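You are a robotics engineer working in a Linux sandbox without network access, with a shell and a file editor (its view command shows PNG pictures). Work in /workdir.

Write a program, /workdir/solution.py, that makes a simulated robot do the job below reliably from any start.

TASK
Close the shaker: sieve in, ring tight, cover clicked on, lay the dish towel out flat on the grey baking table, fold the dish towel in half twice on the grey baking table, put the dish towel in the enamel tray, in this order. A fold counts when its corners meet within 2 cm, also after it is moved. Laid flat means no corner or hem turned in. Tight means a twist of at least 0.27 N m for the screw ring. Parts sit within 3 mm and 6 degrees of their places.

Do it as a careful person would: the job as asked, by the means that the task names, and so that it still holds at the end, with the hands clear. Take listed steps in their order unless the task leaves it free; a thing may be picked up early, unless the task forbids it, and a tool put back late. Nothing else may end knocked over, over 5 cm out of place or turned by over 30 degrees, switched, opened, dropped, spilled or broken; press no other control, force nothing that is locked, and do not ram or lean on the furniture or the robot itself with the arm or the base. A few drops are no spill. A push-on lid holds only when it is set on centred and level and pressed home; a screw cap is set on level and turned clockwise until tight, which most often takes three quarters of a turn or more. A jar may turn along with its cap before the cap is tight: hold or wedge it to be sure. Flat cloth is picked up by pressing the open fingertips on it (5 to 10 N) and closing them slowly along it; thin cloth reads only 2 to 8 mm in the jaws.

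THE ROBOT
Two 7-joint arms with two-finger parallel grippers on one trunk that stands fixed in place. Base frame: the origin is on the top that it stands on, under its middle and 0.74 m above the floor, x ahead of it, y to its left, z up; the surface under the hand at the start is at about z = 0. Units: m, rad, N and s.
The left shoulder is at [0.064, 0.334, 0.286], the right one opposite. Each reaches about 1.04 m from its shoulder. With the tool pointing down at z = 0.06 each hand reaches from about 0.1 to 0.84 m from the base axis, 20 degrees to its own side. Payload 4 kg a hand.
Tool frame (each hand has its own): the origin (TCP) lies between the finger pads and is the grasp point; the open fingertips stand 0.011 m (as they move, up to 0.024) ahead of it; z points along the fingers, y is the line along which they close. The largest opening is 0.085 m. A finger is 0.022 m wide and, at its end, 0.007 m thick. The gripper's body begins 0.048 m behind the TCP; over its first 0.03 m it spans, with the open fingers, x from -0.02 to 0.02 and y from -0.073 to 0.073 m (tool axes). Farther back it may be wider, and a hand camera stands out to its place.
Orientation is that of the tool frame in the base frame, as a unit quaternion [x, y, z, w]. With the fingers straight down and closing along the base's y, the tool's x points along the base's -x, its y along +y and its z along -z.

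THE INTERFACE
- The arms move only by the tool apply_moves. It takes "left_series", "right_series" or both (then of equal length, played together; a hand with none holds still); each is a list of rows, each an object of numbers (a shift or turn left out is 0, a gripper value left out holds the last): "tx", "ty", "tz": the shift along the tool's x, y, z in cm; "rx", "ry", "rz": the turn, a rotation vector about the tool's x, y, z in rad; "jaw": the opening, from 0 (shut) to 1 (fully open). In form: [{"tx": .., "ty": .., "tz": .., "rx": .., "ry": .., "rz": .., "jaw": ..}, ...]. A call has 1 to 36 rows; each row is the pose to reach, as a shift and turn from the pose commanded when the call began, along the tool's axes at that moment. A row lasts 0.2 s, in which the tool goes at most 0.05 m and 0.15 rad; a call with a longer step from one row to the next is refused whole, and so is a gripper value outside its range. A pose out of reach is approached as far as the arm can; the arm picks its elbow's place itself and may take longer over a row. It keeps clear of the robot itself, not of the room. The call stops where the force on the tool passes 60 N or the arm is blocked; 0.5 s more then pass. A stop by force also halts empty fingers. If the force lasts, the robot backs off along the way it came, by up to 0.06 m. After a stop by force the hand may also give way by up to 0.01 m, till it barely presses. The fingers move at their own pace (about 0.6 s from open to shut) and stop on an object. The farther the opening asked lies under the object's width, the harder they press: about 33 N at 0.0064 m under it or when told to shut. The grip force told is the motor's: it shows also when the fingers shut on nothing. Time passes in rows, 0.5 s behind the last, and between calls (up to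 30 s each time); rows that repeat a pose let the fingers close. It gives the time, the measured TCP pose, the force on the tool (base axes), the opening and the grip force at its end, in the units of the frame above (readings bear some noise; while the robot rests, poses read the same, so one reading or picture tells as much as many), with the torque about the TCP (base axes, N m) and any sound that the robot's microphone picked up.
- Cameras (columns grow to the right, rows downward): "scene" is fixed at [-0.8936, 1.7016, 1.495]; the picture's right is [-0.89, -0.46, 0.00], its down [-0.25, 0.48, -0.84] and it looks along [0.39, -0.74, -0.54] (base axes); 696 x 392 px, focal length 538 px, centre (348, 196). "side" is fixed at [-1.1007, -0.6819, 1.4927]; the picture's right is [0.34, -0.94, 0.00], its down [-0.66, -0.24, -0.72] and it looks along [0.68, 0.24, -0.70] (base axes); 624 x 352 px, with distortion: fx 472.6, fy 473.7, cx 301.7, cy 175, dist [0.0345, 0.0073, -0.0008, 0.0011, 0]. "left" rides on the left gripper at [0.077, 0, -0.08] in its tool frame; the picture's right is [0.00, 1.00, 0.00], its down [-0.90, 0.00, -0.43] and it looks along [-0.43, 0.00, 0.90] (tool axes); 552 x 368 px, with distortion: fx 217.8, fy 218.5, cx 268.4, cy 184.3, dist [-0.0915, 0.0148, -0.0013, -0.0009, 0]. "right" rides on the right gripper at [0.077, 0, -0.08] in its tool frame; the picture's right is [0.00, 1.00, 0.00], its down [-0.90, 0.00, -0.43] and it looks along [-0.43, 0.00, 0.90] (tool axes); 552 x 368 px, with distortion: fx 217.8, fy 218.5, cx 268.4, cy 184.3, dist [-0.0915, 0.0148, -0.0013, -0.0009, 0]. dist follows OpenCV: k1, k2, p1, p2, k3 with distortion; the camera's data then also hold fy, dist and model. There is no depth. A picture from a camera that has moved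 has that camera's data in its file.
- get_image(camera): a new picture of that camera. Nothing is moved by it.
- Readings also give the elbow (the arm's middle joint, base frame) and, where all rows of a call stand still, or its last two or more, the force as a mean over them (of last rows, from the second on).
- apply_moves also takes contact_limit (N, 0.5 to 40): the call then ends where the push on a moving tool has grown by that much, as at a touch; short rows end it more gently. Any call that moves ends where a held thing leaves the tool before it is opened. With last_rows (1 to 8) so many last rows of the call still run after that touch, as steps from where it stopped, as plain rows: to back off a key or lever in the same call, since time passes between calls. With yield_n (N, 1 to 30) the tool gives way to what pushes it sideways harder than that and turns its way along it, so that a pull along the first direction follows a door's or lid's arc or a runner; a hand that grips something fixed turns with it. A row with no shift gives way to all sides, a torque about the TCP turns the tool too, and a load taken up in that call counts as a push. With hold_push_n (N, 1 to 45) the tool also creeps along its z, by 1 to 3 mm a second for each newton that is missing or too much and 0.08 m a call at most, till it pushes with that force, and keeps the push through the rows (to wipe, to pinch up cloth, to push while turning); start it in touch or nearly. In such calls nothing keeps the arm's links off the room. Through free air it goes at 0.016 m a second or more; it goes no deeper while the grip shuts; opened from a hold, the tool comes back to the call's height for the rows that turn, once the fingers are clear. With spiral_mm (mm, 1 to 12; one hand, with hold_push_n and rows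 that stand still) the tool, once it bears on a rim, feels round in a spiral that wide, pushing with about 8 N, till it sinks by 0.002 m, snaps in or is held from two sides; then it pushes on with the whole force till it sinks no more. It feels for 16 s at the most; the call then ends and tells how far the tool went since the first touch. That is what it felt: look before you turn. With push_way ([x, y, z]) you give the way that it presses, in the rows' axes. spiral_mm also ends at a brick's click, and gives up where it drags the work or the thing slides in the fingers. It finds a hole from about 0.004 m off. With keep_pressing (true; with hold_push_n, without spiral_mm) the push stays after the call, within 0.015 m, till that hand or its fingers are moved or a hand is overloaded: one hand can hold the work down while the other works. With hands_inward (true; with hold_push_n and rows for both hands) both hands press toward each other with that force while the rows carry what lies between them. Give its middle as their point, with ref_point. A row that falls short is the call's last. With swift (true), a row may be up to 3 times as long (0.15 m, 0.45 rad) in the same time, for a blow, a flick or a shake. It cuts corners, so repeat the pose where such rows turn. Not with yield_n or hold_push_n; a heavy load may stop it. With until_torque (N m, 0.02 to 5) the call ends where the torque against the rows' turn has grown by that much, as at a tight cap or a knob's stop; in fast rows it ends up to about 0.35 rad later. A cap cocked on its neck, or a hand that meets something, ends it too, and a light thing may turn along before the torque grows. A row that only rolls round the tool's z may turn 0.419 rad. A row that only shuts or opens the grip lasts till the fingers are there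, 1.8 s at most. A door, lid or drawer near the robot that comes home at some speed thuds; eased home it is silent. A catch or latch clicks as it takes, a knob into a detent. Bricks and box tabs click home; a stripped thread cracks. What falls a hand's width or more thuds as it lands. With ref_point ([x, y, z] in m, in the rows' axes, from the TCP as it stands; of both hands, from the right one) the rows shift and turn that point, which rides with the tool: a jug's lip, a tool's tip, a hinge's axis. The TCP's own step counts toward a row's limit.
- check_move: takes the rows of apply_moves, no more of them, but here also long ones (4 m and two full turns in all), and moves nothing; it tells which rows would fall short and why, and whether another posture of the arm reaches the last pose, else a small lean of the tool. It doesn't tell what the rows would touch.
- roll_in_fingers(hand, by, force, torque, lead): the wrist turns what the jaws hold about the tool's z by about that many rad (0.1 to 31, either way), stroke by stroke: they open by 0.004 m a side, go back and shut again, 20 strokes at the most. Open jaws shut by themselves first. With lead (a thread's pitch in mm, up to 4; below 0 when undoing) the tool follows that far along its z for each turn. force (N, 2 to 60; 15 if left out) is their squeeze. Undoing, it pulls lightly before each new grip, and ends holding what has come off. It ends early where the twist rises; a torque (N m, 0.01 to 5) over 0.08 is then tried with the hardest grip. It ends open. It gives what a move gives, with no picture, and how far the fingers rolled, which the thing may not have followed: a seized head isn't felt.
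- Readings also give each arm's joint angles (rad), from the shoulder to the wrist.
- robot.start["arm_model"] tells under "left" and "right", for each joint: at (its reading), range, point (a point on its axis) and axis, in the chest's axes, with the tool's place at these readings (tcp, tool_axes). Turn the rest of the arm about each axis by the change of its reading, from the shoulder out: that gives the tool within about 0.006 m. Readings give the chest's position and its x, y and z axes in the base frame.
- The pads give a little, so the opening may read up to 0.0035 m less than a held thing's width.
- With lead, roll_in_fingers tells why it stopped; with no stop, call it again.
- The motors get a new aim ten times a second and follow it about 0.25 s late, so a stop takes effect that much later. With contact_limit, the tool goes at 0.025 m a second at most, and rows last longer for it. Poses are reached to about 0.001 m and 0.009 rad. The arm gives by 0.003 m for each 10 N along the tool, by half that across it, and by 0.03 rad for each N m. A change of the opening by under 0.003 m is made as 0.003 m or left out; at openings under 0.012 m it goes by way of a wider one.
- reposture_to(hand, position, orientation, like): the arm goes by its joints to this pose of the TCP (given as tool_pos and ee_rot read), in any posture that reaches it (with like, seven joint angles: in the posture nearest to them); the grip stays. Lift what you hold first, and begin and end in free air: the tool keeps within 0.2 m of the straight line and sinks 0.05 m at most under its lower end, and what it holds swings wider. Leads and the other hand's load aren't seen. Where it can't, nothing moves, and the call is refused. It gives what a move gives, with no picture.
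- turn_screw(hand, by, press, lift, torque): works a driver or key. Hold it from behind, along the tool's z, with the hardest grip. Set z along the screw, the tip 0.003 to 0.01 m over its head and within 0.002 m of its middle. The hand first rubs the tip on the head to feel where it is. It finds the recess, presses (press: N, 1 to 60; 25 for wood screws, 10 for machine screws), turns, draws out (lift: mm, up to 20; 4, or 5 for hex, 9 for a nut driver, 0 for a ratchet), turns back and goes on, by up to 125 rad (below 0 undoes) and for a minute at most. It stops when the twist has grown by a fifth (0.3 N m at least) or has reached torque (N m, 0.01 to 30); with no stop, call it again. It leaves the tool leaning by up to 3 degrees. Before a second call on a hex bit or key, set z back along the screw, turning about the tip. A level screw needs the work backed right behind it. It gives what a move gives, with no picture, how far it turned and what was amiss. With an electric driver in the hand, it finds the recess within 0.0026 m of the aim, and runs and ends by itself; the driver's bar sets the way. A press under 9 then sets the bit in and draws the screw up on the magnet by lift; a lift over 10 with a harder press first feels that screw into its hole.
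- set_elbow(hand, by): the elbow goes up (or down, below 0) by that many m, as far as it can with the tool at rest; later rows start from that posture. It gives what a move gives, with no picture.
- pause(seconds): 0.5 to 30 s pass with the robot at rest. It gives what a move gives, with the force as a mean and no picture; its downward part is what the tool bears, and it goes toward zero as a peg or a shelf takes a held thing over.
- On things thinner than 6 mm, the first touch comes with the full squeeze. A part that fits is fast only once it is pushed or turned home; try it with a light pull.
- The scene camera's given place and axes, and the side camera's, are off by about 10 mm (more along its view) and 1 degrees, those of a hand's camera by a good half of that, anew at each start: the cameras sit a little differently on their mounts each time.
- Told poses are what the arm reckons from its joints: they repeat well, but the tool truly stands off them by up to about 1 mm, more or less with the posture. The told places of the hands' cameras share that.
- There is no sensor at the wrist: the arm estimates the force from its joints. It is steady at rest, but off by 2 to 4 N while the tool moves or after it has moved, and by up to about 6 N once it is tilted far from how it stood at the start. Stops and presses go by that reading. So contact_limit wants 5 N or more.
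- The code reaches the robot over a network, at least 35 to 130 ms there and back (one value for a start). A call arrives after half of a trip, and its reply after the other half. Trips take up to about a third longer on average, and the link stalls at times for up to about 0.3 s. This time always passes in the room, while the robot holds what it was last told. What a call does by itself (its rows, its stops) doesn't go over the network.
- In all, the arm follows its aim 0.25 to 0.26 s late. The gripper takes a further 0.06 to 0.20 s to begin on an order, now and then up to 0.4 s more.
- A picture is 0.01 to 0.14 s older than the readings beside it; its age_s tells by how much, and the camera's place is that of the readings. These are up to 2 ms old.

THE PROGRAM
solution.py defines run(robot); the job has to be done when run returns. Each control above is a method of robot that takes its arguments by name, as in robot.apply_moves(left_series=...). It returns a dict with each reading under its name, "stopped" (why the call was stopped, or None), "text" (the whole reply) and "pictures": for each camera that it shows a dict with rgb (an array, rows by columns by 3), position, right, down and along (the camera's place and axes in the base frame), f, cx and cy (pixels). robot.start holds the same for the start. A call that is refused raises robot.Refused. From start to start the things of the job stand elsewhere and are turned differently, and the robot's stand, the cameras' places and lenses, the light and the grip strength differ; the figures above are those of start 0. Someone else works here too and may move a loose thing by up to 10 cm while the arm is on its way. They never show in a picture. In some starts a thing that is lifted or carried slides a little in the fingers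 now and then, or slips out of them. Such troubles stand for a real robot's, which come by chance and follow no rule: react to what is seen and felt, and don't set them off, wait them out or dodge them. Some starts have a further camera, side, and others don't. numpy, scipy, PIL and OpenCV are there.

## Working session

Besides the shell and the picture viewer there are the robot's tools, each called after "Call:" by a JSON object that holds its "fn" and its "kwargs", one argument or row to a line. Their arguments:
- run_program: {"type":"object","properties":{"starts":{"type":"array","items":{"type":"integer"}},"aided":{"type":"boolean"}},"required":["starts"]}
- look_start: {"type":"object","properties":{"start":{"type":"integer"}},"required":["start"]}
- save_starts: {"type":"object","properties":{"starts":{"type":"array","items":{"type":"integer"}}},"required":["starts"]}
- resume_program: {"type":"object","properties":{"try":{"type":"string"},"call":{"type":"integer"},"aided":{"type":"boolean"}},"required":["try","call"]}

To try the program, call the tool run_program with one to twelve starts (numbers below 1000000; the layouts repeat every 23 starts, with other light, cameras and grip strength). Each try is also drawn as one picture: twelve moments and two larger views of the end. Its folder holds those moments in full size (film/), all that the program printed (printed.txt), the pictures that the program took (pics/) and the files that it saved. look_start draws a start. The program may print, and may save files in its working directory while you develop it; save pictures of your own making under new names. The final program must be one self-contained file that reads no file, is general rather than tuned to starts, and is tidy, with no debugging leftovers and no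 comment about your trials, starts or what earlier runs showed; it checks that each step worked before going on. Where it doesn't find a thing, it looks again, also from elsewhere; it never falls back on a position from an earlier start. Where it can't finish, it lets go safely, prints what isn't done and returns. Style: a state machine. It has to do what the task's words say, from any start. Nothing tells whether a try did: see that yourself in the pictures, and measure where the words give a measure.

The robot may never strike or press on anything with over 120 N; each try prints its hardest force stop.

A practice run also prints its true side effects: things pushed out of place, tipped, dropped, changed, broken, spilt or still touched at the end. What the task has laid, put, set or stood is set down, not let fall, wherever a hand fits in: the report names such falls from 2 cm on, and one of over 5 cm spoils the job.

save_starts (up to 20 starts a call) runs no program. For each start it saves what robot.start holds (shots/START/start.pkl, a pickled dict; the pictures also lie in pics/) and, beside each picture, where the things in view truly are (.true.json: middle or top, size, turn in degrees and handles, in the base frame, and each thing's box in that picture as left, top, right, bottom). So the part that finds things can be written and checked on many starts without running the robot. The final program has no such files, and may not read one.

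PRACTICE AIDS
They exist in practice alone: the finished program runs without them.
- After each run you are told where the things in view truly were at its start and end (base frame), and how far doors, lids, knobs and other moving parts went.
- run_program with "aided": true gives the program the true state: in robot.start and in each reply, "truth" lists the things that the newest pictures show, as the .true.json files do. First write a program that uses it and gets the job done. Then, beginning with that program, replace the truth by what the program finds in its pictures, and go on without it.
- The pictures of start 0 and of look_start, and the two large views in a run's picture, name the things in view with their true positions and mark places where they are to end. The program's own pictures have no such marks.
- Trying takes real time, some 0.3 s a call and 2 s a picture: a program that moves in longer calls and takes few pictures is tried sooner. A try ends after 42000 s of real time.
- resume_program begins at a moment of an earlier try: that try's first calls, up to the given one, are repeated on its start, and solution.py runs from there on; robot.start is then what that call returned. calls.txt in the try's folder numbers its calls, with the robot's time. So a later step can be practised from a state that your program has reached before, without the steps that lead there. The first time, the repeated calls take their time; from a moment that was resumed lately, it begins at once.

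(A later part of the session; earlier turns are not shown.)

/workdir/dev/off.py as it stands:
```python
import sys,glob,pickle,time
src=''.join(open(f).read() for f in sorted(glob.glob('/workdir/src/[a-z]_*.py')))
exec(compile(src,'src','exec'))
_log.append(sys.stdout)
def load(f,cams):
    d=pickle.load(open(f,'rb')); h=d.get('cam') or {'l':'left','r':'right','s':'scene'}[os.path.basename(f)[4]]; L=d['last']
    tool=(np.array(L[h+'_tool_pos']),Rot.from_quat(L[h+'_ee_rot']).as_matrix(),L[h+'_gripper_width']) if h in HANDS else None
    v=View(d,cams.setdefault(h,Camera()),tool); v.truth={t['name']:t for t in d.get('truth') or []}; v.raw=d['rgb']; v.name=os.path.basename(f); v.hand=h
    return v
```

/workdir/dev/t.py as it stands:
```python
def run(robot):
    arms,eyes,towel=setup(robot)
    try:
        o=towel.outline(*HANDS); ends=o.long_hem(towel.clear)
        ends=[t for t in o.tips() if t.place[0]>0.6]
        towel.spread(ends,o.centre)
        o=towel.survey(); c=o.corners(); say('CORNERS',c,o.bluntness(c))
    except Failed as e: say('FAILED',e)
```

```bash
cd /workdir && cat src/f_towel.py
```

```text
# ---------------------------------------------------------------- handling the towel

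def touching(point, axes, width, clearance):
    """Where the TCP stands when the lowest corners of the pads are just over a point of the table."""
    return at_height(point, clearance) - axes[:, 2] * tip_ahead(width) + axes[:, 0] * np.clip(0.11 * axes[2, 0], -0.011, 0.011)


def holding(point, axes, width=None):
    """The pose in which the shut fingertips are at a point."""
    return to(point - axes[:, 2] * tip_ahead(0), axes, width)


def leaning(way, angle):
    """The turn that leans a hand's wrist toward a level direction."""
    return turned(np.cross(Z, way) * angle)


def trailing(depth, run):
    """Steps (along, up) that lay hanging cloth down such that its hem is drawn along from the first touch."""
    lying = np.array([length for length in (1e-4, 0.012, 0.03, 0.06, 0.1, 0.15, 0.2) if length < 0.7 * depth])
    pull, hanging = 0.4 * lying, depth - lying
    drawn = (run - depth) * 0.8 * np.minimum(0.3 + lying / 0.02, 1)
    return [*zip(drawn + lying + pull * np.arcsinh(hanging / pull), np.hypot(hanging, pull) - pull), (run, 0.013)]


def off_wall(position):
    """The nearest place in which a hand can turn freely."""
    return np.minimum(position, (0.6, 1, 1))


def yaw_of(axes):
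    return heading(axes[:, 1]) - PI / 2


def wrist_roll(hand, position, yaw):
    """About how far the last joint of a hand that points down is from the middle of its range."""
    return wrapped(yaw - PI - heading(position - SHOULDER[hand]))


def pinch_axes(hand, point, way, turn=0.0):
    """A hand's axes for a pinch that closes along `way` as nearly as reach allows and can then make that turn."""
    offset, pitch = np.mgrid[-1.5:1.51:0.05, -0.6:0.61:0.025].reshape(2, -1)
    easy = heading(point - SHOULDER[hand]) + PI + 0.4 * SIDE[hand] - turn / 2
    yaw = easy + wrapped(heading(way) + PI / 2 + offset - easy, PI)
    wrist = norm((point - SHOULDER[hand])[:2] + 0.31 * (np.sin(pitch) * [np.cos(yaw), np.sin(yaw)]).T)
    body = point[0] + np.max([(up * np.sin(pitch) - out * np.cos(pitch)) * np.cos(yaw) + radius
                              for up, out, radius in ((0.11, 0.077, 0.025), (0.195, 0.06, 0.04), (0.335, 0, 0.055))], axis=0)
    trouble = np.abs(wrist - np.clip(wrist, 0.275, 0.7)) + np.maximum(body + 0.032 - WALL_X, 0)
    best = np.argmin(offset ** 2 + pitch ** 2 + 100 * trouble)
    return down(yaw[best], pitch[best])


class Towel:
    """What all work on the towel shares: looking at it, pinching it up and letting it go."""

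    MIDDLE = vec(0.48, 0, 0)    # of the free part of the table in front of both arms
    SURVEY = {h: to((0.49, 0.18 * SIDE[h], 0.28), inward(h, 0), OPEN) for h in HANDS}
    ASIDE = {h: to((0.47, 0.45 * SIDE[h], 0.25), inward(h, 0.6), OPEN) for h in HANDS}

    def __init__(self, arms, eyes, board, red_things):
        self.arms, self.eyes, self.board = arms, eyes, board
        self.red_things = red_things    # outlines of what must not be taken for the towel

    def take_posture(self):
        self.arms.go({h: to(at_height(self.arms.place(h), 0.28), width=OPEN) for h in HANDS})
        for hand in HANDS[::-1]:
            self.arms.reposture(hand, *self.SURVEY[hand][:2])

    def approach(self, key):
        """Move empty hands through free air; each wrist turns away from the wall, and the way that it can go."""
        arms, keys = self.arms, [{}, {}, {}]
        for hand, (goal, axes, width) in key.items():
            start, now = arms.place(hand), arms.axes(hand)
            turn = (wrist_roll(hand, goal, yaw_of(axes)) - wrist_roll(hand, start, yaw_of(now))
                    + heading(goal - SHOULDER[hand]) - heading(start - SHOULDER[hand]))
            if start[0] > 0.6:
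                keys[0][hand] = to(off_wall(start))
            if abs(turn) > 2.8:
                keys[1][hand] = to(off_wall(at_height((start + goal) / 2, max(start[2], goal[2]))),
                                   down(yaw_of(now) + turn / 2), width)
            keys[2][hand] = to(off_wall(goal), axes, width)
        for part in keys + [key] * any(goal[0] > 0.6 for goal, _, _ in key.values()):
            if part:
                arms.leave(part)

    def outline(self, *hands, centre=MIDDLE, reach=(0.25, 0.38), height=0.002):
        outline = Outline(Plan([self.eyes.look(h) for h in hands], centre, reach, self.red_things, height))
        draw(self.arms, outline)  # DEV
        return outline

    def survey(self, height=0.002):
        """Look down on the working area with both cameras."""
        self.approach(self.SURVEY)
        return self.outline(*HANDS, height=height)

    def find(self):
        """Points of the towel, wherever it lies."""
        stations = [('right', (0.36, -0.22, 0.24), down(1.1 * PI)), *[(h, *self.SURVEY[h][:2]) for h in HANDS],
                    ('right', (0.42, -0.6, 0.28), down(0.8 * PI, 0.1)), ('left', (0.38, 0.3, 0.28), down(PI))]
        for hand, position, axes in stations:
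            points = red_patch(self.eyes.look_from(hand, vec(*position), axes), self.red_things)
            if points is not None:
                return points
        raise Failed('the towel was not found')

    def clear(self, tip):
        """Whether the fingers have room round a tip."""
        return self.board.beyond(tip.place)[0] > 0.04 and tip.place[0] < WALL_X - 0.03

    def holds(self, hand):
        return 0.0006 < self.arms.width(hand) < 0.02

    def check_hold(self, *hands):
        for hand in hands:
            if not self.holds(hand):
                raise Failed(f'the {hand} hand does not hold the towel')

    def pinch(self, spots, width, push=7, clearance=0.004, step=0.0):
        """Pinch the cloth up from the table; spots gives a point, the hand's axes and the way out for each hand.

        Where the outer finger stands beside the cloth, the hand tilts so that it is lower by `step`.
        """
        arms, widths = self.arms, [width] * 2 + list(np.arange(width - 0.01, 0.012, -0.01)) + [0]

        def tilted(hand, opening):
            _, axes, out = spots[hand]
            return leaning(out, math.asin(step / (max(opening, 0.016) + 0.004))) @ axes

        goals = {h: touching(spots[h][0], tilted(h, width), width, clearance) for h in spots}
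        self.approach({h: to(goals[h] + Z * 0.06, tilted(h, width), width) for h in spots})
        arms.leave({h: to(goals[h]) for h in spots})
        rows = {h + '_series': arms.series(h, [(goals[h] + (tilted(h, width) - tilted(h, w))[:, 2] * 0.02, tilted(h, w), w)
                                               for w in widths]) for h in spots}
        arms.call('apply_moves', **rows, hold_push_n=push)
        snap(self.eyes, 'shut', list(spots))  # DEV

    def release(self, *hands, width=0.04):
        """Open these hands where they are and lift them off the cloth."""
        self.arms.leave({**{h: to(width=width) for h in hands}, 'rows': 2})
        self.arms.leave({h: to(self.arms.place(h) + Z * 0.06) for h in hands})

    def check_layers(self, hands, thinnest, thickest):
        """Let go again unless the jaws' openings show the right number of layers."""
        if not all(thinnest < self.arms.width(h) < thickest for h in hands):
            self.release(*hands, width=0.05)
            raise Failed('the fingers did not get the right layers')

    def let_go(self):
        """Lay down in the working area what the hands still hold, and open them."""
        arms, held = self.arms, [h for h in HANDS if self.holds(h)]
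        arms.leave({h: to(at_height(arms.place(h), max(arms.place(h)[2], 0.09)), None, 0 if h in held else 0.04) for h in HANDS})
        goals = {h: vec(0.47, arms.place(h)[1], 0.04) for h in held}
        if len(held) == 1:
            self.approach({OTHER[held[0]]: self.ASIDE[OTHER[held[0]]]})
            goals[held[0]][1] = 0.28 * SIDE[held[0]]
        if held:
            arms.leave({h: to(goals[h] + Z * 0.05, down(yaw_of(arms.axes(h)))) for h in held})
            arms.leave({h: to(goals[h]) for h in held})
            self.release(*held)


class Spreading(Towel):
    """Untangles the towel and lays it out flat, with its long sides across in front of the robot."""

    NEAR, FAR = 0.28, 0.7       # between which the towel is laid

    def pinch_tips(self, tips, turns, inset=0.009, width=0.038):
        """Pinch up tips of the towel, such that the hands can make these turns afterwards."""
        points = {h: tip.place - tip.out * inset for h, tip in tips.items()}
        self.pinch({h: (points[h], pinch_axes(h, points[h], tip.out, turns[h]), tip.out) for h, tip in tips.items()},
                   width, step=0.002)

    def take(self, hand, tip):
        """Grip the towel at a tip, or farther in if the hand stays empty."""
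        for inset, width in ((0.009, 0.038), (0.022, 0.07)):
            self.pinch_tips({hand: tip}, {hand: 0}, inset, width)
            if self.holds(hand):
                return
            self.release(hand)
        raise Failed('the towel could not be pinched up')

    def take_first(self):
        """Grip the towel by the tip that sticks out farthest; tells with which hand."""
        points = self.find()
        centre = np.median(points, axis=0)
        hand = 'left' if centre[1] > 0.05 else 'right'
        end = points[np.argmax(norm(points - centre) - 2 * np.maximum(0.2 - points[:, 0], 0))]
        axes = pinch_axes(hand, end, np.cross(Z, end - SHOULDER[hand]))
        self.approach({hand: to(touching(end, axes, 0, 0.13), axes, OPEN), OTHER[hand]: self.ASIDE[OTHER[hand]]})
        outline = self.outline(hand, centre=end, reach=(0.2, 0.2))
        tips = [tip for tip in outline.tips() if norm(tip.place - end) < 0.07 and self.clear(tip)]
        if not tips:
            raise Failed('the towel shows no tip')
        tip = max(tips, key=lambda tip: norm(tip.place - centre) - 0.1 * tip.angle)
        say('first', hand, end, tip.place, tip.out, tip.angle)  # DEV
        self.take(hand, tip)
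        return hand

    def drag(self, hand):
        """Let the towel hang from one hand and draw it out across the table; gives its outline."""
        arms, other = self.arms, OTHER[hand]

        def pose(y, z, pitch):
            return {hand: to((0.47, SIDE[hand] * y, z), inward(hand, pitch), 0)}

        self.approach({other: self.ASIDE[other]})
        arms.go({hand: to(at_height(arms.place(hand), 0.15))}, pose(0.05, 0.48, 1.1), pose(-0.2, 0.61, 1.42),
                pose(-0.28, 0.61, 1.42), soft=3)
        snap(self.eyes, 'hang', [other])  # DEV
        arms.go(pose(-0.17, 0.55, 1.35), pose(0.1, 0.29, 1.0), {**pose(0.34, 0.06, 0.6), other: self.SURVEY[other]},
                pose(0.4, 0.04, 0.6), soft=3)
        self.check_hold(hand)
        return self.outline(other)

    def untangle(self, tips=()):
        """Hand over hand until two opposite corners are held, then lay the towel out by them."""
        arms, tip = self.arms, min(tips, key=lambda tip: tip.angle, default=None)
        if tip is None:
            hand = self.take_first()
        else:
            hand = 'left' if tip.place[1] > 0 else 'right'
            self.approach({OTHER[hand]: self.ASIDE[OTHER[hand]]})
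            self.take(hand, tip)
        for least in (0.55, 0.44, 0.44, 0):
            tips, other = self.drag(hand).tips(), OTHER[hand]
            if not tips:
                raise Failed("the towel's tail is not in view")
            tail = max(tips, key=lambda tip: norm(tip.place - arms.place(hand)))
            length = norm((tail.place - arms.place(hand))[:2])
            say('tail', tail.place, tail.angle, 'length', length)  # DEV
            self.take(other, tail)
            if length > least:
                return self.lay_out({h: inward(h, 0) for h in HANDS}, 1, 0.28, 0.28)
            self.release(hand)
            hand = other

    def spread(self, ends, centre):
        """Lift the towel by the ends of a long hem and lay it out anew, the same side up."""
        tips = dict(zip(HANDS, sorted(ends, key=lambda end: -end.place[1])))
        way = np.sign(np.cross(tips['left'].place - tips['right'].place, centre - tips['right'].place)[2])
        turns = {h: wrapped(heading(vec(way, SIDE[h])) - heading(tips[h].out)) for h in HANDS}
        say('spread', way, turns)  # DEV
        self.pinch_tips(tips, turns)
        self.check_layers(HANDS, 0.0006, 0.005)
        yaws = {h: yaw_of(self.arms.axes(h)) + turns[h] for h in HANDS}
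        self.lay_out({h: down(yaws[h] + wrapped(-way * SIDE[h] * PI / 4 - yaws[h], PI)) for h in HANDS}, way, 0.26, 0.33)

    def lay_out(self, upright, way, widest, depth):
        """Let the towel hang between the hands, `depth` long, and lay it down along x, this way."""
        arms, start = self.arms, self.NEAR + (0.33 - depth) / 2 if way > 0 else self.FAR
        half = min(widest, norm((arms.place('left') - arms.place('right'))[:2]) / 2 - 0.01)

        def both(run, z, aside=0.0, width=0):
            x = start + way * run
            lean = leaning(-X, np.interp(x, (0.3, 0.6, 0.7), (-0.15, 0.35, 0.75)))
            return {h: holding(vec(x, SIDE[h] * (half + aside), z), lean @ leaning(Y * SIDE[h], 0.5) @ upright[h], width)
                    for h in HANDS}

        arms.go({h: to(off_wall(at_height(arms.place(h), 0.1))) for h in HANDS}, both(0.2, 0.28), both(0.08, 0.37), both(0, 0.37), soft=3)
        self.check_hold(*HANDS)
        arms.go(both(0, 0.37, widest - half), step=0.003, contact_limit=6)
        half = np.subtract(*[arms.place(h) + arms.axes(h)[:, 2] * tip_ahead(0) for h in HANDS])[1] / 2 - 0.003
        snap(self.eyes, 'taut', ['left'])  # DEV
        run = depth + 0.055
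        arms.go(both(0, depth + 0.015), *[both(*step) for step in trailing(depth, run)], soft=3)
        self.check_hold(*HANDS)
        snap(self.eyes, 'laid')  # DEV
        arms.go({**both(run, 0.016, 0, 0.03), 'rows': 2})
        arms.leave(both(run, 0.07, 0.02, None))

    def in_place(self, corners):
        """Whether the towel lies such that both hands can work on it."""
        return (unit(corners[1] - corners[0])[1] > 0.97 and abs(corners[:, 1].mean()) < 0.06
                and self.NEAR < corners[:, 0].min() and corners[:, 0].max() < self.FAR)

    def smooth(self, corners):
        """Wipe the corners outward and press them down, since tips that were pinched stand up."""
        sides = unit(np.roll(corners, -1, axis=0) - corners)
        outs = unit(np.roll(sides, 1, axis=0) - sides)
        for pair in ({'left': 1, 'right': 0}, {'left': 2, 'right': 3}):
            axes = {h: pinch_axes(h, corners[i], outs[i]) for h, i in pair.items()}

            def both(inset, clearance):
                return {h: to(touching(corners[i] - outs[i] * inset, axes[h], 0, clearance), axes[h], 0) for h, i in pair.items()}

            self.approach(both(0.055, 0.05))
            self.arms.leave(both(0.055, 0.0045))
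            self.arms.leave({**both(0.009, 0.004), 'rows': 4})
            self.arms.leave({**both(0.009, 0), 'rows': 3})
            self.arms.leave(both(0.009, 0.05))
            gaps(self.arms, 'wiped')  # DEV


class Folding(Towel):
    """Folds the towel by lifting it along a middle line and laying it down again, and draws it into the tray."""

    OVER_TRAY = [to(position, down(yaw * PI), OPEN)
                 for position, yaw in (((0.2, -0.63, 0.31), 0.8), ((0.36, -0.6, 0.33), 1), ((0.2, -0.74, 0.3), 0.6))]

    def grip_line(self, ends, yaw, width, clearance, thickness):
        """Pinch the towel up across a line, at both its ends; ends gives the point on the edge for each hand."""
        inward_way = {h: unit(ends[OTHER[h]] - ends[h]) for h in HANDS}
        self.pinch({h: (ends[h] + inward_way[h] * 0.017, down(yaw), inward_way[h]) for h in HANDS}, width, 10, clearance)
        self.check_layers(HANDS, *thickness)

    def fold(self, depth, end, turn, way, lean):
        """Lift the gripped line, turn it, and lay the towel down along `way` so that the line comes to `end`."""
        arms, run = self.arms, depth + 0.085
        held = {h: (arms.place(h) + arms.axes(h)[:, 2] * tip_ahead(0), arms.axes(h)) for h in HANDS}
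        middle, start = sum(point for point, _ in held.values()) / 2, end - way * run

        def both(place, z, share=0.0, turn=turn, width=0, back=0.0):
            spin, tilt = turned(Z * turn), leaning(way, lean * share)
            return {h: holding(at_height(place + spin @ (point - middle), z) + tilt[:, 2] * back, tilt @ spin @ axes, width)
                    for h, (point, axes) in held.items()}

        arms.go(both(middle, depth * 0.8, turn=0), both(middle, depth + 0.03, turn=0), both(start, depth + 0.025), soft=3)
        self.check_hold(*HANDS)
        snap(self.eyes, 'apex', ['right'])  # DEV
        arms.go(*[both(start + way * along, up, along / run) for along, up in trailing(depth, run)], soft=3)
        self.check_hold(*HANDS)
        snap(self.eyes, 'landed', ['right'])  # DEV
        arms.leave({**both(end, 0.013 + 0.006 * lean, 1, width=0.025), 'rows': 2})
        arms.leave(both(end + way * 0.01, 0.02, 0.6, width=None, back=0.06))

    def first_fold(self, outline, corners):
        """The short hems come together; the crease ends up on the left."""
        ends = {'left': outline.middle(*corners[:2]), 'right': outline.middle(*corners[2:])}
        yaw = heading(ends['left'] - ends['right'])
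        self.grip_line(ends, yaw + PI, 0.046, 0.003, (0.001, 0.006))
        self.fold(LONG / 2 - 0.012, vec(0.46, 0.26, 0), -yaw, Y, 0)

    def second_fold(self, outline, corners):
        """The long hems come together; the crease ends up on the right."""
        ends = dict(zip(HANDS, sorted((outline.middle(*corners[:2]), outline.middle(*corners[2:])), key=lambda end: -end[1])))
        yaw, way = heading(ends['left'] - ends['right']), unit(vec(0.1, -1, 0))
        self.grip_line(ends, yaw, 0.08, 0.006, (0.0028, 0.009))
        self.fold(SHORT / 2 - 0.015, vec(0.44, -0.045, 0), wrapped(heading(way) - PI / 2 - yaw), way, 0.7)

    def find_tray(self):
        views = []
        for station in self.OVER_TRAY:
            self.approach({'right': station})
            views.append(self.eyes.look('right'))
            try:
                return Tray(views)
            except Failed:
                pass
        raise Failed('the tray was not found')

    @staticmethod
    def tow_path(tip, back, tray):
        """The way for the towing fingers, from a curve for the point 0.2 m behind them that the towel turns about."""
        diagonal = tray.axes @ unit(vec(LONG, SHORT, 0))
        first, last = tip + back * 0.225, tray.centre + diagonal * 0.085
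        knots = np.array([first, (0.44, -0.33, 0), last + diagonal * 0.16, last])
        curve = CubicHermiteSpline((0, 1), knots[::3], 3 * np.diff(knots, axis=0)[::2])
        shares = np.linspace(0.12, 1, 10)
        return curve(shares) + 0.2 * unit(curve(shares, 1)), unit(curve(shares, 1))

    def put_away(self, corners, tray):
        """Grip all layers at the corner where the creases meet, and tow the towel over the table into the tray."""
        arms, index = self.arms, np.argmin(corners @ (1, 1, 0))
        tip, out = corners[index], unit(unit(corners[index] - corners[[index - 1, index - 3]]).sum(axis=0))
        axes = pinch_axes('right', tip, out, 0.3)
        self.pinch({'right': (tip - out * 0.0255, axes, out)}, 0.065, 8, 0.008, step=0.0048)
        self.check_layers(('right',), 0.0028, 0.012)
        keys = [holding(at_height(tip - out * 0.01, 0.021), axes, 0)]
        for point, way in zip(*self.tow_path(tip, unit(corners[index - 2] - tip), tray)):
            aside = (point - SHOULDER['right']) * [1, 1, 0]
            lean = leaning(unit(aside), np.clip((0.29 - norm(aside)) / 0.3, 0, 0.5))
            height = np.interp(tray.beyond(point), (0.05, 0.14), (0.05, 0.022))
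            keys.append(holding(at_height(point, height), lean @ turned(Z * (heading(way) - heading(out))) @ axes))
        arms.move('right', *keys, to(at_height(keys[-1][0], 0.04)), soft=3)
        self.check_hold('right')
        snap(self.eyes, 'towed', ['right'])  # DEV
        self.release('right', width=0.03)

    def lies_in(self, tray):
        """Whether all of the towel lies inside the tray's rim."""
        self.approach({'right': self.OVER_TRAY[0]})
        view = self.eyes.look('right')
        outline = Outline(Plan([view], tray.centre, (0.26, 0.26), height=0.012))
        draw(self.arms, outline)  # DEV
        say('INSIDE', Tray([view]).beyond(outline.points).max(), outline.rectangle(LONG / 2, SHORT / 2, 0.03) is not None)  # DEV
        return Tray([view]).beyond(outline.points).max() < 0.005
```

```bash
cd /workdir && cat src/z_main.py && cat dev/hooks.py && cat dev/dry.py && cat /tmp/t.py
```

```text
# ---------------------------------------------------------------- the state machine

State = collections.namedtuple('State', 'action step visits on_failure')


class Job:
    """Each state does one thing and names the next. A failure leads, by way of free hands, to the state's fallback."""

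    STEPS = ('sieve in', 'ring tight', 'cover clicked on', 'towel laid flat', 'first fold', 'second fold', 'towel in the tray')

    def __init__(self, robot):
        self.arms = Arms(robot)
        self.eyes = Eyes(self.arms)
        self.shaker = Shaker(self.arms, self.eyes)
        self.spreading = self.folding = None
        self.outline = self.corners = self.hem = self.tray = None   # what was last seen
        self.smoothed = False
        self.states = {
            'look round': State(self.look_round, 0, 3, 'look round'),
            'sieve': State(self.sieve, 0, 4, 'sieve'),
            'ring': State(self.ring, 1, 4, 'ring'),
            'cover': State(self.cover, 2, 4, 'cover'),
            'turn to towel': State(self.turn_to_towel, 3, 3, 'turn to towel'),
            'untangle': State(self.untangle, 3, 6, 'inspect'),
            'inspect': State(self.inspect, 3, 36, 'untangle'),
            'spread': State(self.spread, 3, 12, 'inspect'),
            'smooth': State(self.smooth, 3, 10, 'inspect'),
            'first fold': State(self.first_fold, 4, 6, 'inspect'),
            'inspect half': State(self.inspect_half, 4, 10, 'inspect'),
            'second fold': State(self.second_fold, 5, 8, 'inspect half'),
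            'find tray': State(self.find_tray, 6, 8, 'find tray'),
            'inspect quarter': State(self.inspect_quarter, 5, 10, 'inspect'),
            'put away': State(self.put_away, 6, 8, 'find tray'),
            'inspect tray': State(self.inspect_tray, 6, 4, 'inspect'),
        }

    def run(self, name='look round'):
        visits = collections.Counter()
        while name != 'done':
            state = self.states[name]
            visits[name] += 1
            say('STATE', name, 'call', self.arms.calls, 't', self.arms.reading['time'])  # DEV
            if name in getattr(self, 'stop', ()): return  # DEV
            if visits[name] > state.visits:
                return print('Not done:', ', '.join(self.STEPS[state.step:]))
            try:
                name = state.action()
            except Failed as trouble:
                print(f'{name}: {trouble}')
                say('FAILED', name, trouble)  # DEV
                self.free_hands()
                name = state.on_failure
        print('Done:', ', '.join(self.STEPS))

    def free_hands(self):
        for _ in range(3):
            try:
                return self.spreading.let_go() if self.spreading else self.shaker.recover()
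            except Failed as trouble:
                print(f'letting go: {trouble}')
                say('FAILED letting go', trouble)  # DEV

    # -- the shaker

    def look_round(self):
        self.shaker.prepare()
        return 'sieve'

    def sieve(self):
        self.shaker.put_sieve_in()
        return 'ring'

    def ring(self):
        self.shaker.screw_ring_on()
        return 'cover'

    def cover(self):
        self.shaker.click_cover_on()
        ring = RING.solid(self.shaker.seat(RING), Z)
        self.spreading, self.folding = (kind(self.arms, self.eyes, self.shaker.board, [ring]) for kind in (Spreading, Folding))
        return 'turn to towel'

    # -- laying the towel flat

    def turn_to_towel(self):
        self.spreading.take_posture()
        return 'untangle'

    def untangle(self):
        self.smoothed = False
        self.spreading.untangle(filter(self.spreading.clear, self.outline.tips()) if self.outline else ())
        return 'inspect'

    def inspect(self):
        self.outline = None
        self.outline = self.spreading.survey()
        self.corners = self.outline.rectangle(LONG, SHORT, 0.017)
        if self.corners is not None and self.spreading.in_place(self.corners):
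            if not self.smoothed:
                return 'smooth'
            if self.outline.bluntness(self.corners).max() < 0.01:
                return 'first fold'
        self.hem = self.outline.long_hem(self.spreading.clear)
        return 'spread' if self.hem else 'untangle'

    def spread(self):
        self.smoothed = False
        self.spreading.spread(self.hem, self.outline.centre)
        return 'inspect'

    def smooth(self):
        self.spreading.smooth(self.corners)
        self.smoothed = True
        return 'inspect'

    # -- folding it and putting it away

    def first_fold(self):
        self.folding.first_fold(self.outline, self.corners)
        return 'inspect half'

    def see_packet(self, long, short, height):
        self.outline = self.folding.survey(height)
        self.corners = self.outline.rectangle(long, short, 0.019)
        if self.corners is None:
            raise Failed('the corners do not meet')

    def inspect_half(self):
        self.see_packet(SHORT, LONG / 2, 0.004)
        return 'second fold'

    def second_fold(self):
        self.folding.second_fold(self.outline, self.corners)
        return 'find tray'

    def find_tray(self):
        self.tray = self.folding.find_tray()
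        return 'inspect quarter'

    def inspect_quarter(self):
        self.see_packet(LONG / 2, SHORT / 2, 0.008)
        return 'put away'

    def put_away(self):
        self.folding.put_away(self.corners, self.tray)
        return 'inspect tray'

    def inspect_tray(self):
        if not self.folding.lies_in(self.tray):
            raise Failed('the towel does not lie inside the tray')
        return 'done'


def run(robot):
    Job(robot).run()
def keep(arms, camera, picture, cam=None, tag=''):
    name='p%03d%s'%(arms.calls,camera[0])
    d=dict(picture); d['last']={k:v for k,v in arms.reading.items() if k not in('pictures','arm_model')}; d['truth']=arms.truth; d['cam']=camera
    if cam: d['mount']=cam.mount.copy(); d['grey']=cam.grey
    pickle.dump(d,open(name+'.pkl','wb'))
    cv2.imwrite(name+tag+'.png',picture['rgb'][:,:,::-1])
    if not tag: say(arms.calls,'pic',name)
def thing(arms,name):
    if not isinstance(name,str): name={'can':'shaker can','sieve':'sieve top','ring':'screw ring','cover':'dust cover'}[name.name]
    t=next((t for t in arms.truth or [] if t['name']==name),None)
    return t and {k:v for k,v in t.items() if k in('centre','tilt','own_corners','lies_open','yaw')}
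    
def corners(arms):
    return np.array(thing(arms,'dish towel')['own_corners'])
def gaps(arms,tag):
    t=thing(arms,'dish towel')
    if not t: return say('GAPS',tag,'unseen')
    c=np.array(t['own_corners']); D=lambda i,j:int(1000*norm(c[i]-c[j]))
    say('GAPS',tag,' '.join('(%d %d %d)'%tuple(np.round(p*1000)) for p in c),'01:%d 32:%d 03:%d 12:%d 02:%d 13:%d'%(D(0,1),D(3,2),D(0,3),D(1,2),D(0,2),D(1,3)),t.get('lies_open'))
def snap(eyes,tag,hands=HANDS):
    for h in hands:
        p=eyes.arms.call('get_image',camera=h)['pictures'][h]; keep(eyes.arms,h,p,eyes.cameras.get(h),tag)
    gaps(eyes.arms,tag)
def lowest(arms):
    t=thing(arms,'dish towel')
    if not t: return 'unseen'
    c=np.array(t['own_corners']); return 'true', int(c[:,2].argmin()), c[c[:,2].argmin()].tolist()
def draw(arms,o):
    p=o.plan; im=cv2.applyColorMap(np.clip((p.dye+0.2)*200,0,255).astype(np.uint8),cv2.COLORMAP_TURBO)
    for q,tr in zip(((o.points-p.origin)*1000).astype(int),o.true): im[q[0],q[1]]=255*tr
    t=thing(arms,'dish towel')
    for i,c in enumerate(t['own_corners'] if t else []):
        q=((np.array(c)-p.origin)*1000).astype(int); cv2.circle(im,(int(q[1]),int(q[0])),2,(255,0,255),-1)
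    for tip in o.tips():
        q=((tip.place-p.origin)*1000).astype(int); r=(q+tip.out*30).astype(int); cv2.line(im,(int(q[1]),int(q[0])),(int(r[1]),int(r[0])),(255,255,255) if tip.angle<1.9 else (0,0,0),2)
    cv2.imwrite('p%03dmap.png'%arms.calls,im[::-1,::-1]); gaps(arms,'survey')
def start_no(): return int(os.getcwd().split('start')[-1])
def setup(robot):
    job=Job(robot); arms,eyes,sh=job.arms,job.eyes,job.shaker; f='/workdir/dev/state_%d.pkl'%start_no()
    if not os.path.exists(f):
        sh.prepare()
        pickle.dump(({h:(c.mount,c.grey) for h,c in eyes.cameras.items()},sh.can,[RING.solid(*sh.loose[RING])] if RING in sh.loose else []),open(f,'wb'))
    cams,can,red=pickle.load(open(f,'rb'))
    job.spreading,job.folding=[k(arms,eyes,Board(vec(0.135,0.16,0,0.1,0.125)),red) for k in (Spreading,Folding)]
    for h in HANDS: eyes.cameras[h].mount,eyes.cameras[h].grey=cams[h]
    return job
def peek(eyes,hand='left'):
    eyes.arms.call('get_image',camera=hand); return corners(eyes.arms)
def mm(v): return np.round(np.array(v)*1000).astype(int).tolist()
exec(open('/workdir/dev/off.py').read())
np.set_printoptions(precision=3,suppress=True)
def snap(*a,**k): pass
def draw(*a,**k): pass
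def gaps(*a,**k): pass
QUIET=[True]
_say=say
def say(*a):
    if not QUIET[0]: _say(*a)
class Fake:
    class Refused(Exception): pass
    def __init__(s):
        s.start=pickle.load(open('/workdir/shots/0/start.pkl','rb')); s.ch={h:Chain(s.start,h) for h in HANDS}
        s.q={h:np.array(s.start[h+'_joint angles']) for h in HANDS}; s.pose={h:s.ch[h].forward(s.q[h]) for h in HANDS}; s.w={h:0.085 for h in HANDS}; s.t=0; s.notes=[]; s.near=9; s.room=9; s.margin=9; s.where=None
    def reply(s,text='',stopped=None):
        d={'time':s.t,'text':text,'stopped':stopped}
        for h in HANDS: d.update({h+'_tool_pos':s.pose[h][0].tolist(),h+'_ee_rot':Rot.from_matrix(s.pose[h][1]).as_quat().tolist(),h+'_gripper_width':max(s.w[h],0.004),h+'_force':[0,0,0],h+'_gripper_force':0,h+'_joint angles':s.q[h].tolist()})
        return d
    def track(s,h,q,p,R):
        c=s.ch[h]
        for it in range(12):
            ax=np.eye(3); sh=np.zeros(3); A=[];P=[]
            for pt,a,st in zip(c.points,c.axes,turned(c.axes*(q-c.at)[:,None])):
                A.append(ax@a); P.append(ax@pt+sh); sh,ax=sh+ax@(pt-st@pt),ax@st
            tp,tR=ax@c.tcp+sh,ax@c.tool; e=np.r_[p-tp,0.3*Rot.from_matrix(R@tR.T).as_rotvec()]
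            if norm(e)<3e-4 and it: break
            J=np.r_[np.cross(A,tp-np.array(P)).T,0.3*np.array(A).T]
            free=np.ones(7)
            for _ in range(2):
                Jf=J*free; Jp=Jf.T@np.linalg.inv(Jf@Jf.T+1e-4*np.eye(6)); dq=Jp@e
                if not it:
                    x=(q-c.range.mean(axis=1))/(np.ptp(c.range,axis=1)/2); dq+=free*((np.eye(7)-Jp@Jf)@(-0.1*x**7-0.03*q*[0,0,1,0,0,0,0]))
                bad=(q+dq<c.range[:,0]+0.02)|(q+dq>c.range[:,1]-0.02)
                if not bad.any(): break
                free[bad]=0
            q=np.clip(q+dq,c.range[:,0]+0.02,c.range[:,1]-0.02)
        return q,norm(e)
    def rows(s,h,rows):
        p0,R0=s.pose[h]
        return [(p0+R0@vec(*[r.get(k,0) for k in('tx','ty','tz')])/100,R0@turned(vec(*[r.get(k,0) for k in('rx','ry','rz')])),r.get('jaw')) for r in rows]
    def apply_moves(s,**k):
        R={h:s.rows(h,k[h+'_series']) for h in HANDS if h+'_series' in k}; n=len(next(iter(R.values()))); text=''
        for i in range(n):
            for h in R:
                p,r,j=R[h][i]
                if norm(p-s.pose[h][0])>0.0501 or norm(Rot.from_matrix(r.T@s.pose[h][1]).as_rotvec())>0.1501: s.notes.append(('step',h))
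                s.q[h],e=s.track(h,s.q[h],p,r); s.pose[h]=p,r
                if j is not None: s.w[h]=j*OPEN
                m=np.minimum(s.q[h]-s.ch[h].range[:,0],s.ch[h].range[:,1]-s.q[h]); s.where=(h[0],int(m.argmin()+1),p.round(2).tolist()) if m.min()<s.margin else s.where; s.margin=min(s.margin,m.min()); s.room=min(s.room,room_clearance(p,r))
                if e>0.003 and not text: s.notes.append(('reach',h,p.round(2).tolist(),'j%d'%(m.argmin()+1),round(m.min(),2))); text='x'
            (a,ra),(b,rb)=[hand_spheres(*s.pose[h],s.w[h]) for h in HANDS]; s.near=min(s.near,(norm(a[:,None]-b)-ra[:,None]-rb).min())
        s.t+=0.2*n+0.5; return s.reply()
    def check_move(s,**k): return {'text':''}
    def reposture_to(s,hand,position,orientation,like):
        s.q[hand]=np.array(like); s.pose[hand]=np.array(position),Rot.from_quat(orientation).as_matrix(); return s.reply()
    def report(s): return 't=%.0f hands %.3f room %.3f joint %.2f %s %s'%(s.t,s.near,s.room,s.margin,s.where,s.notes)
def dry(cls):
    f=Fake(); arms=Arms(f); t=cls(arms,None,Board(vec(0.135,0.16,0,0.1,0.125)),[]); t.take_posture(); return f,arms,t
def rect(centre,yaw,L=LONG,S=SHORT):
    R=turned(Z*yaw); return np.array([vec(*centre,0)+R@vec(a*S/2,b*L/2,0) for a,b in((1,-1),(1,1),(-1,1),(-1,-1))]),[unit(R@vec(a,b,0)) for a,b in((1,-1),(1,1),(-1,1),(-1,-1))]
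exec(open('/workdir/dev/dry.py').read())
import traceback
class O:
    def middle(s,a,b): return (a+b)/2
def tr(e): print('  ',e,[l.name+':%d'%l.lineno for l in traceback.extract_tb(e.__traceback__)][1:])
for centre,yaw in (((0.475,0),0),((0.51,-0.01),0.05),((0.46,0.05),-0.1),((0.5,-0.05),0.1)):
    f,arms,t=dry(Spreading); c,o=rect(centre,yaw)
    try: t.smooth(c); t.approach(t.SURVEY)
    except Failed as e: tr(e)
    print('smooth',centre,f.report())
    f,arms,t=dry(Folding)
    try: t.first_fold(O(),c); t.approach(t.SURVEY)
    except Failed as e: tr(e)
    print('fold1',centre,f.report())
for centre,yaw in (((0.46,0.14),0),((0.47,0.14),0.08),((0.45,0.14),-0.08)):
    f,arms,t=dry(Folding); c,o=rect(centre,yaw-PI/2,SHORT,LONG/2)
    try: t.second_fold(O(),c); t.approach({'right':t.OVER_TRAY[0]}); t.approach(t.SURVEY)
    except Failed as e: tr(e)
    print('fold2',centre,f.report())
for x,y,a in ((0.156,-0.574,-13),(0.171,-0.57,-22),(0.133,-0.55,-10),(0.129,-0.594,0),(0.133,-0.656,20),(0.182,-0.64,27),(0.25,-0.6,0),(0.13,-0.73,0)):
    f,arms,t=dry(Folding); c,o=rect((0.43,0.04),0.1-PI/2,LONG/2,SHORT/2); T=Tray.__new__(Tray); T.centre,T.axes=vec(x,y,0),turned(Z*math.radians(a))
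    try: t.put_away(c,T); t.approach({'right':t.OVER_TRAY[0]})
    except Failed as e: tr(e)
    print('tow',x,y,a,f.report())
    i=np.argmin(c@(1,1,0)); P,W=t.tow_path(c[i],unit(c[i-2]-c[i]),T); print('     ',c[i,:2],[(int(p[0]*100),int(p[1]*100),int(np.degrees(heading(w))%360)) for p,w in zip(P,W)])
```

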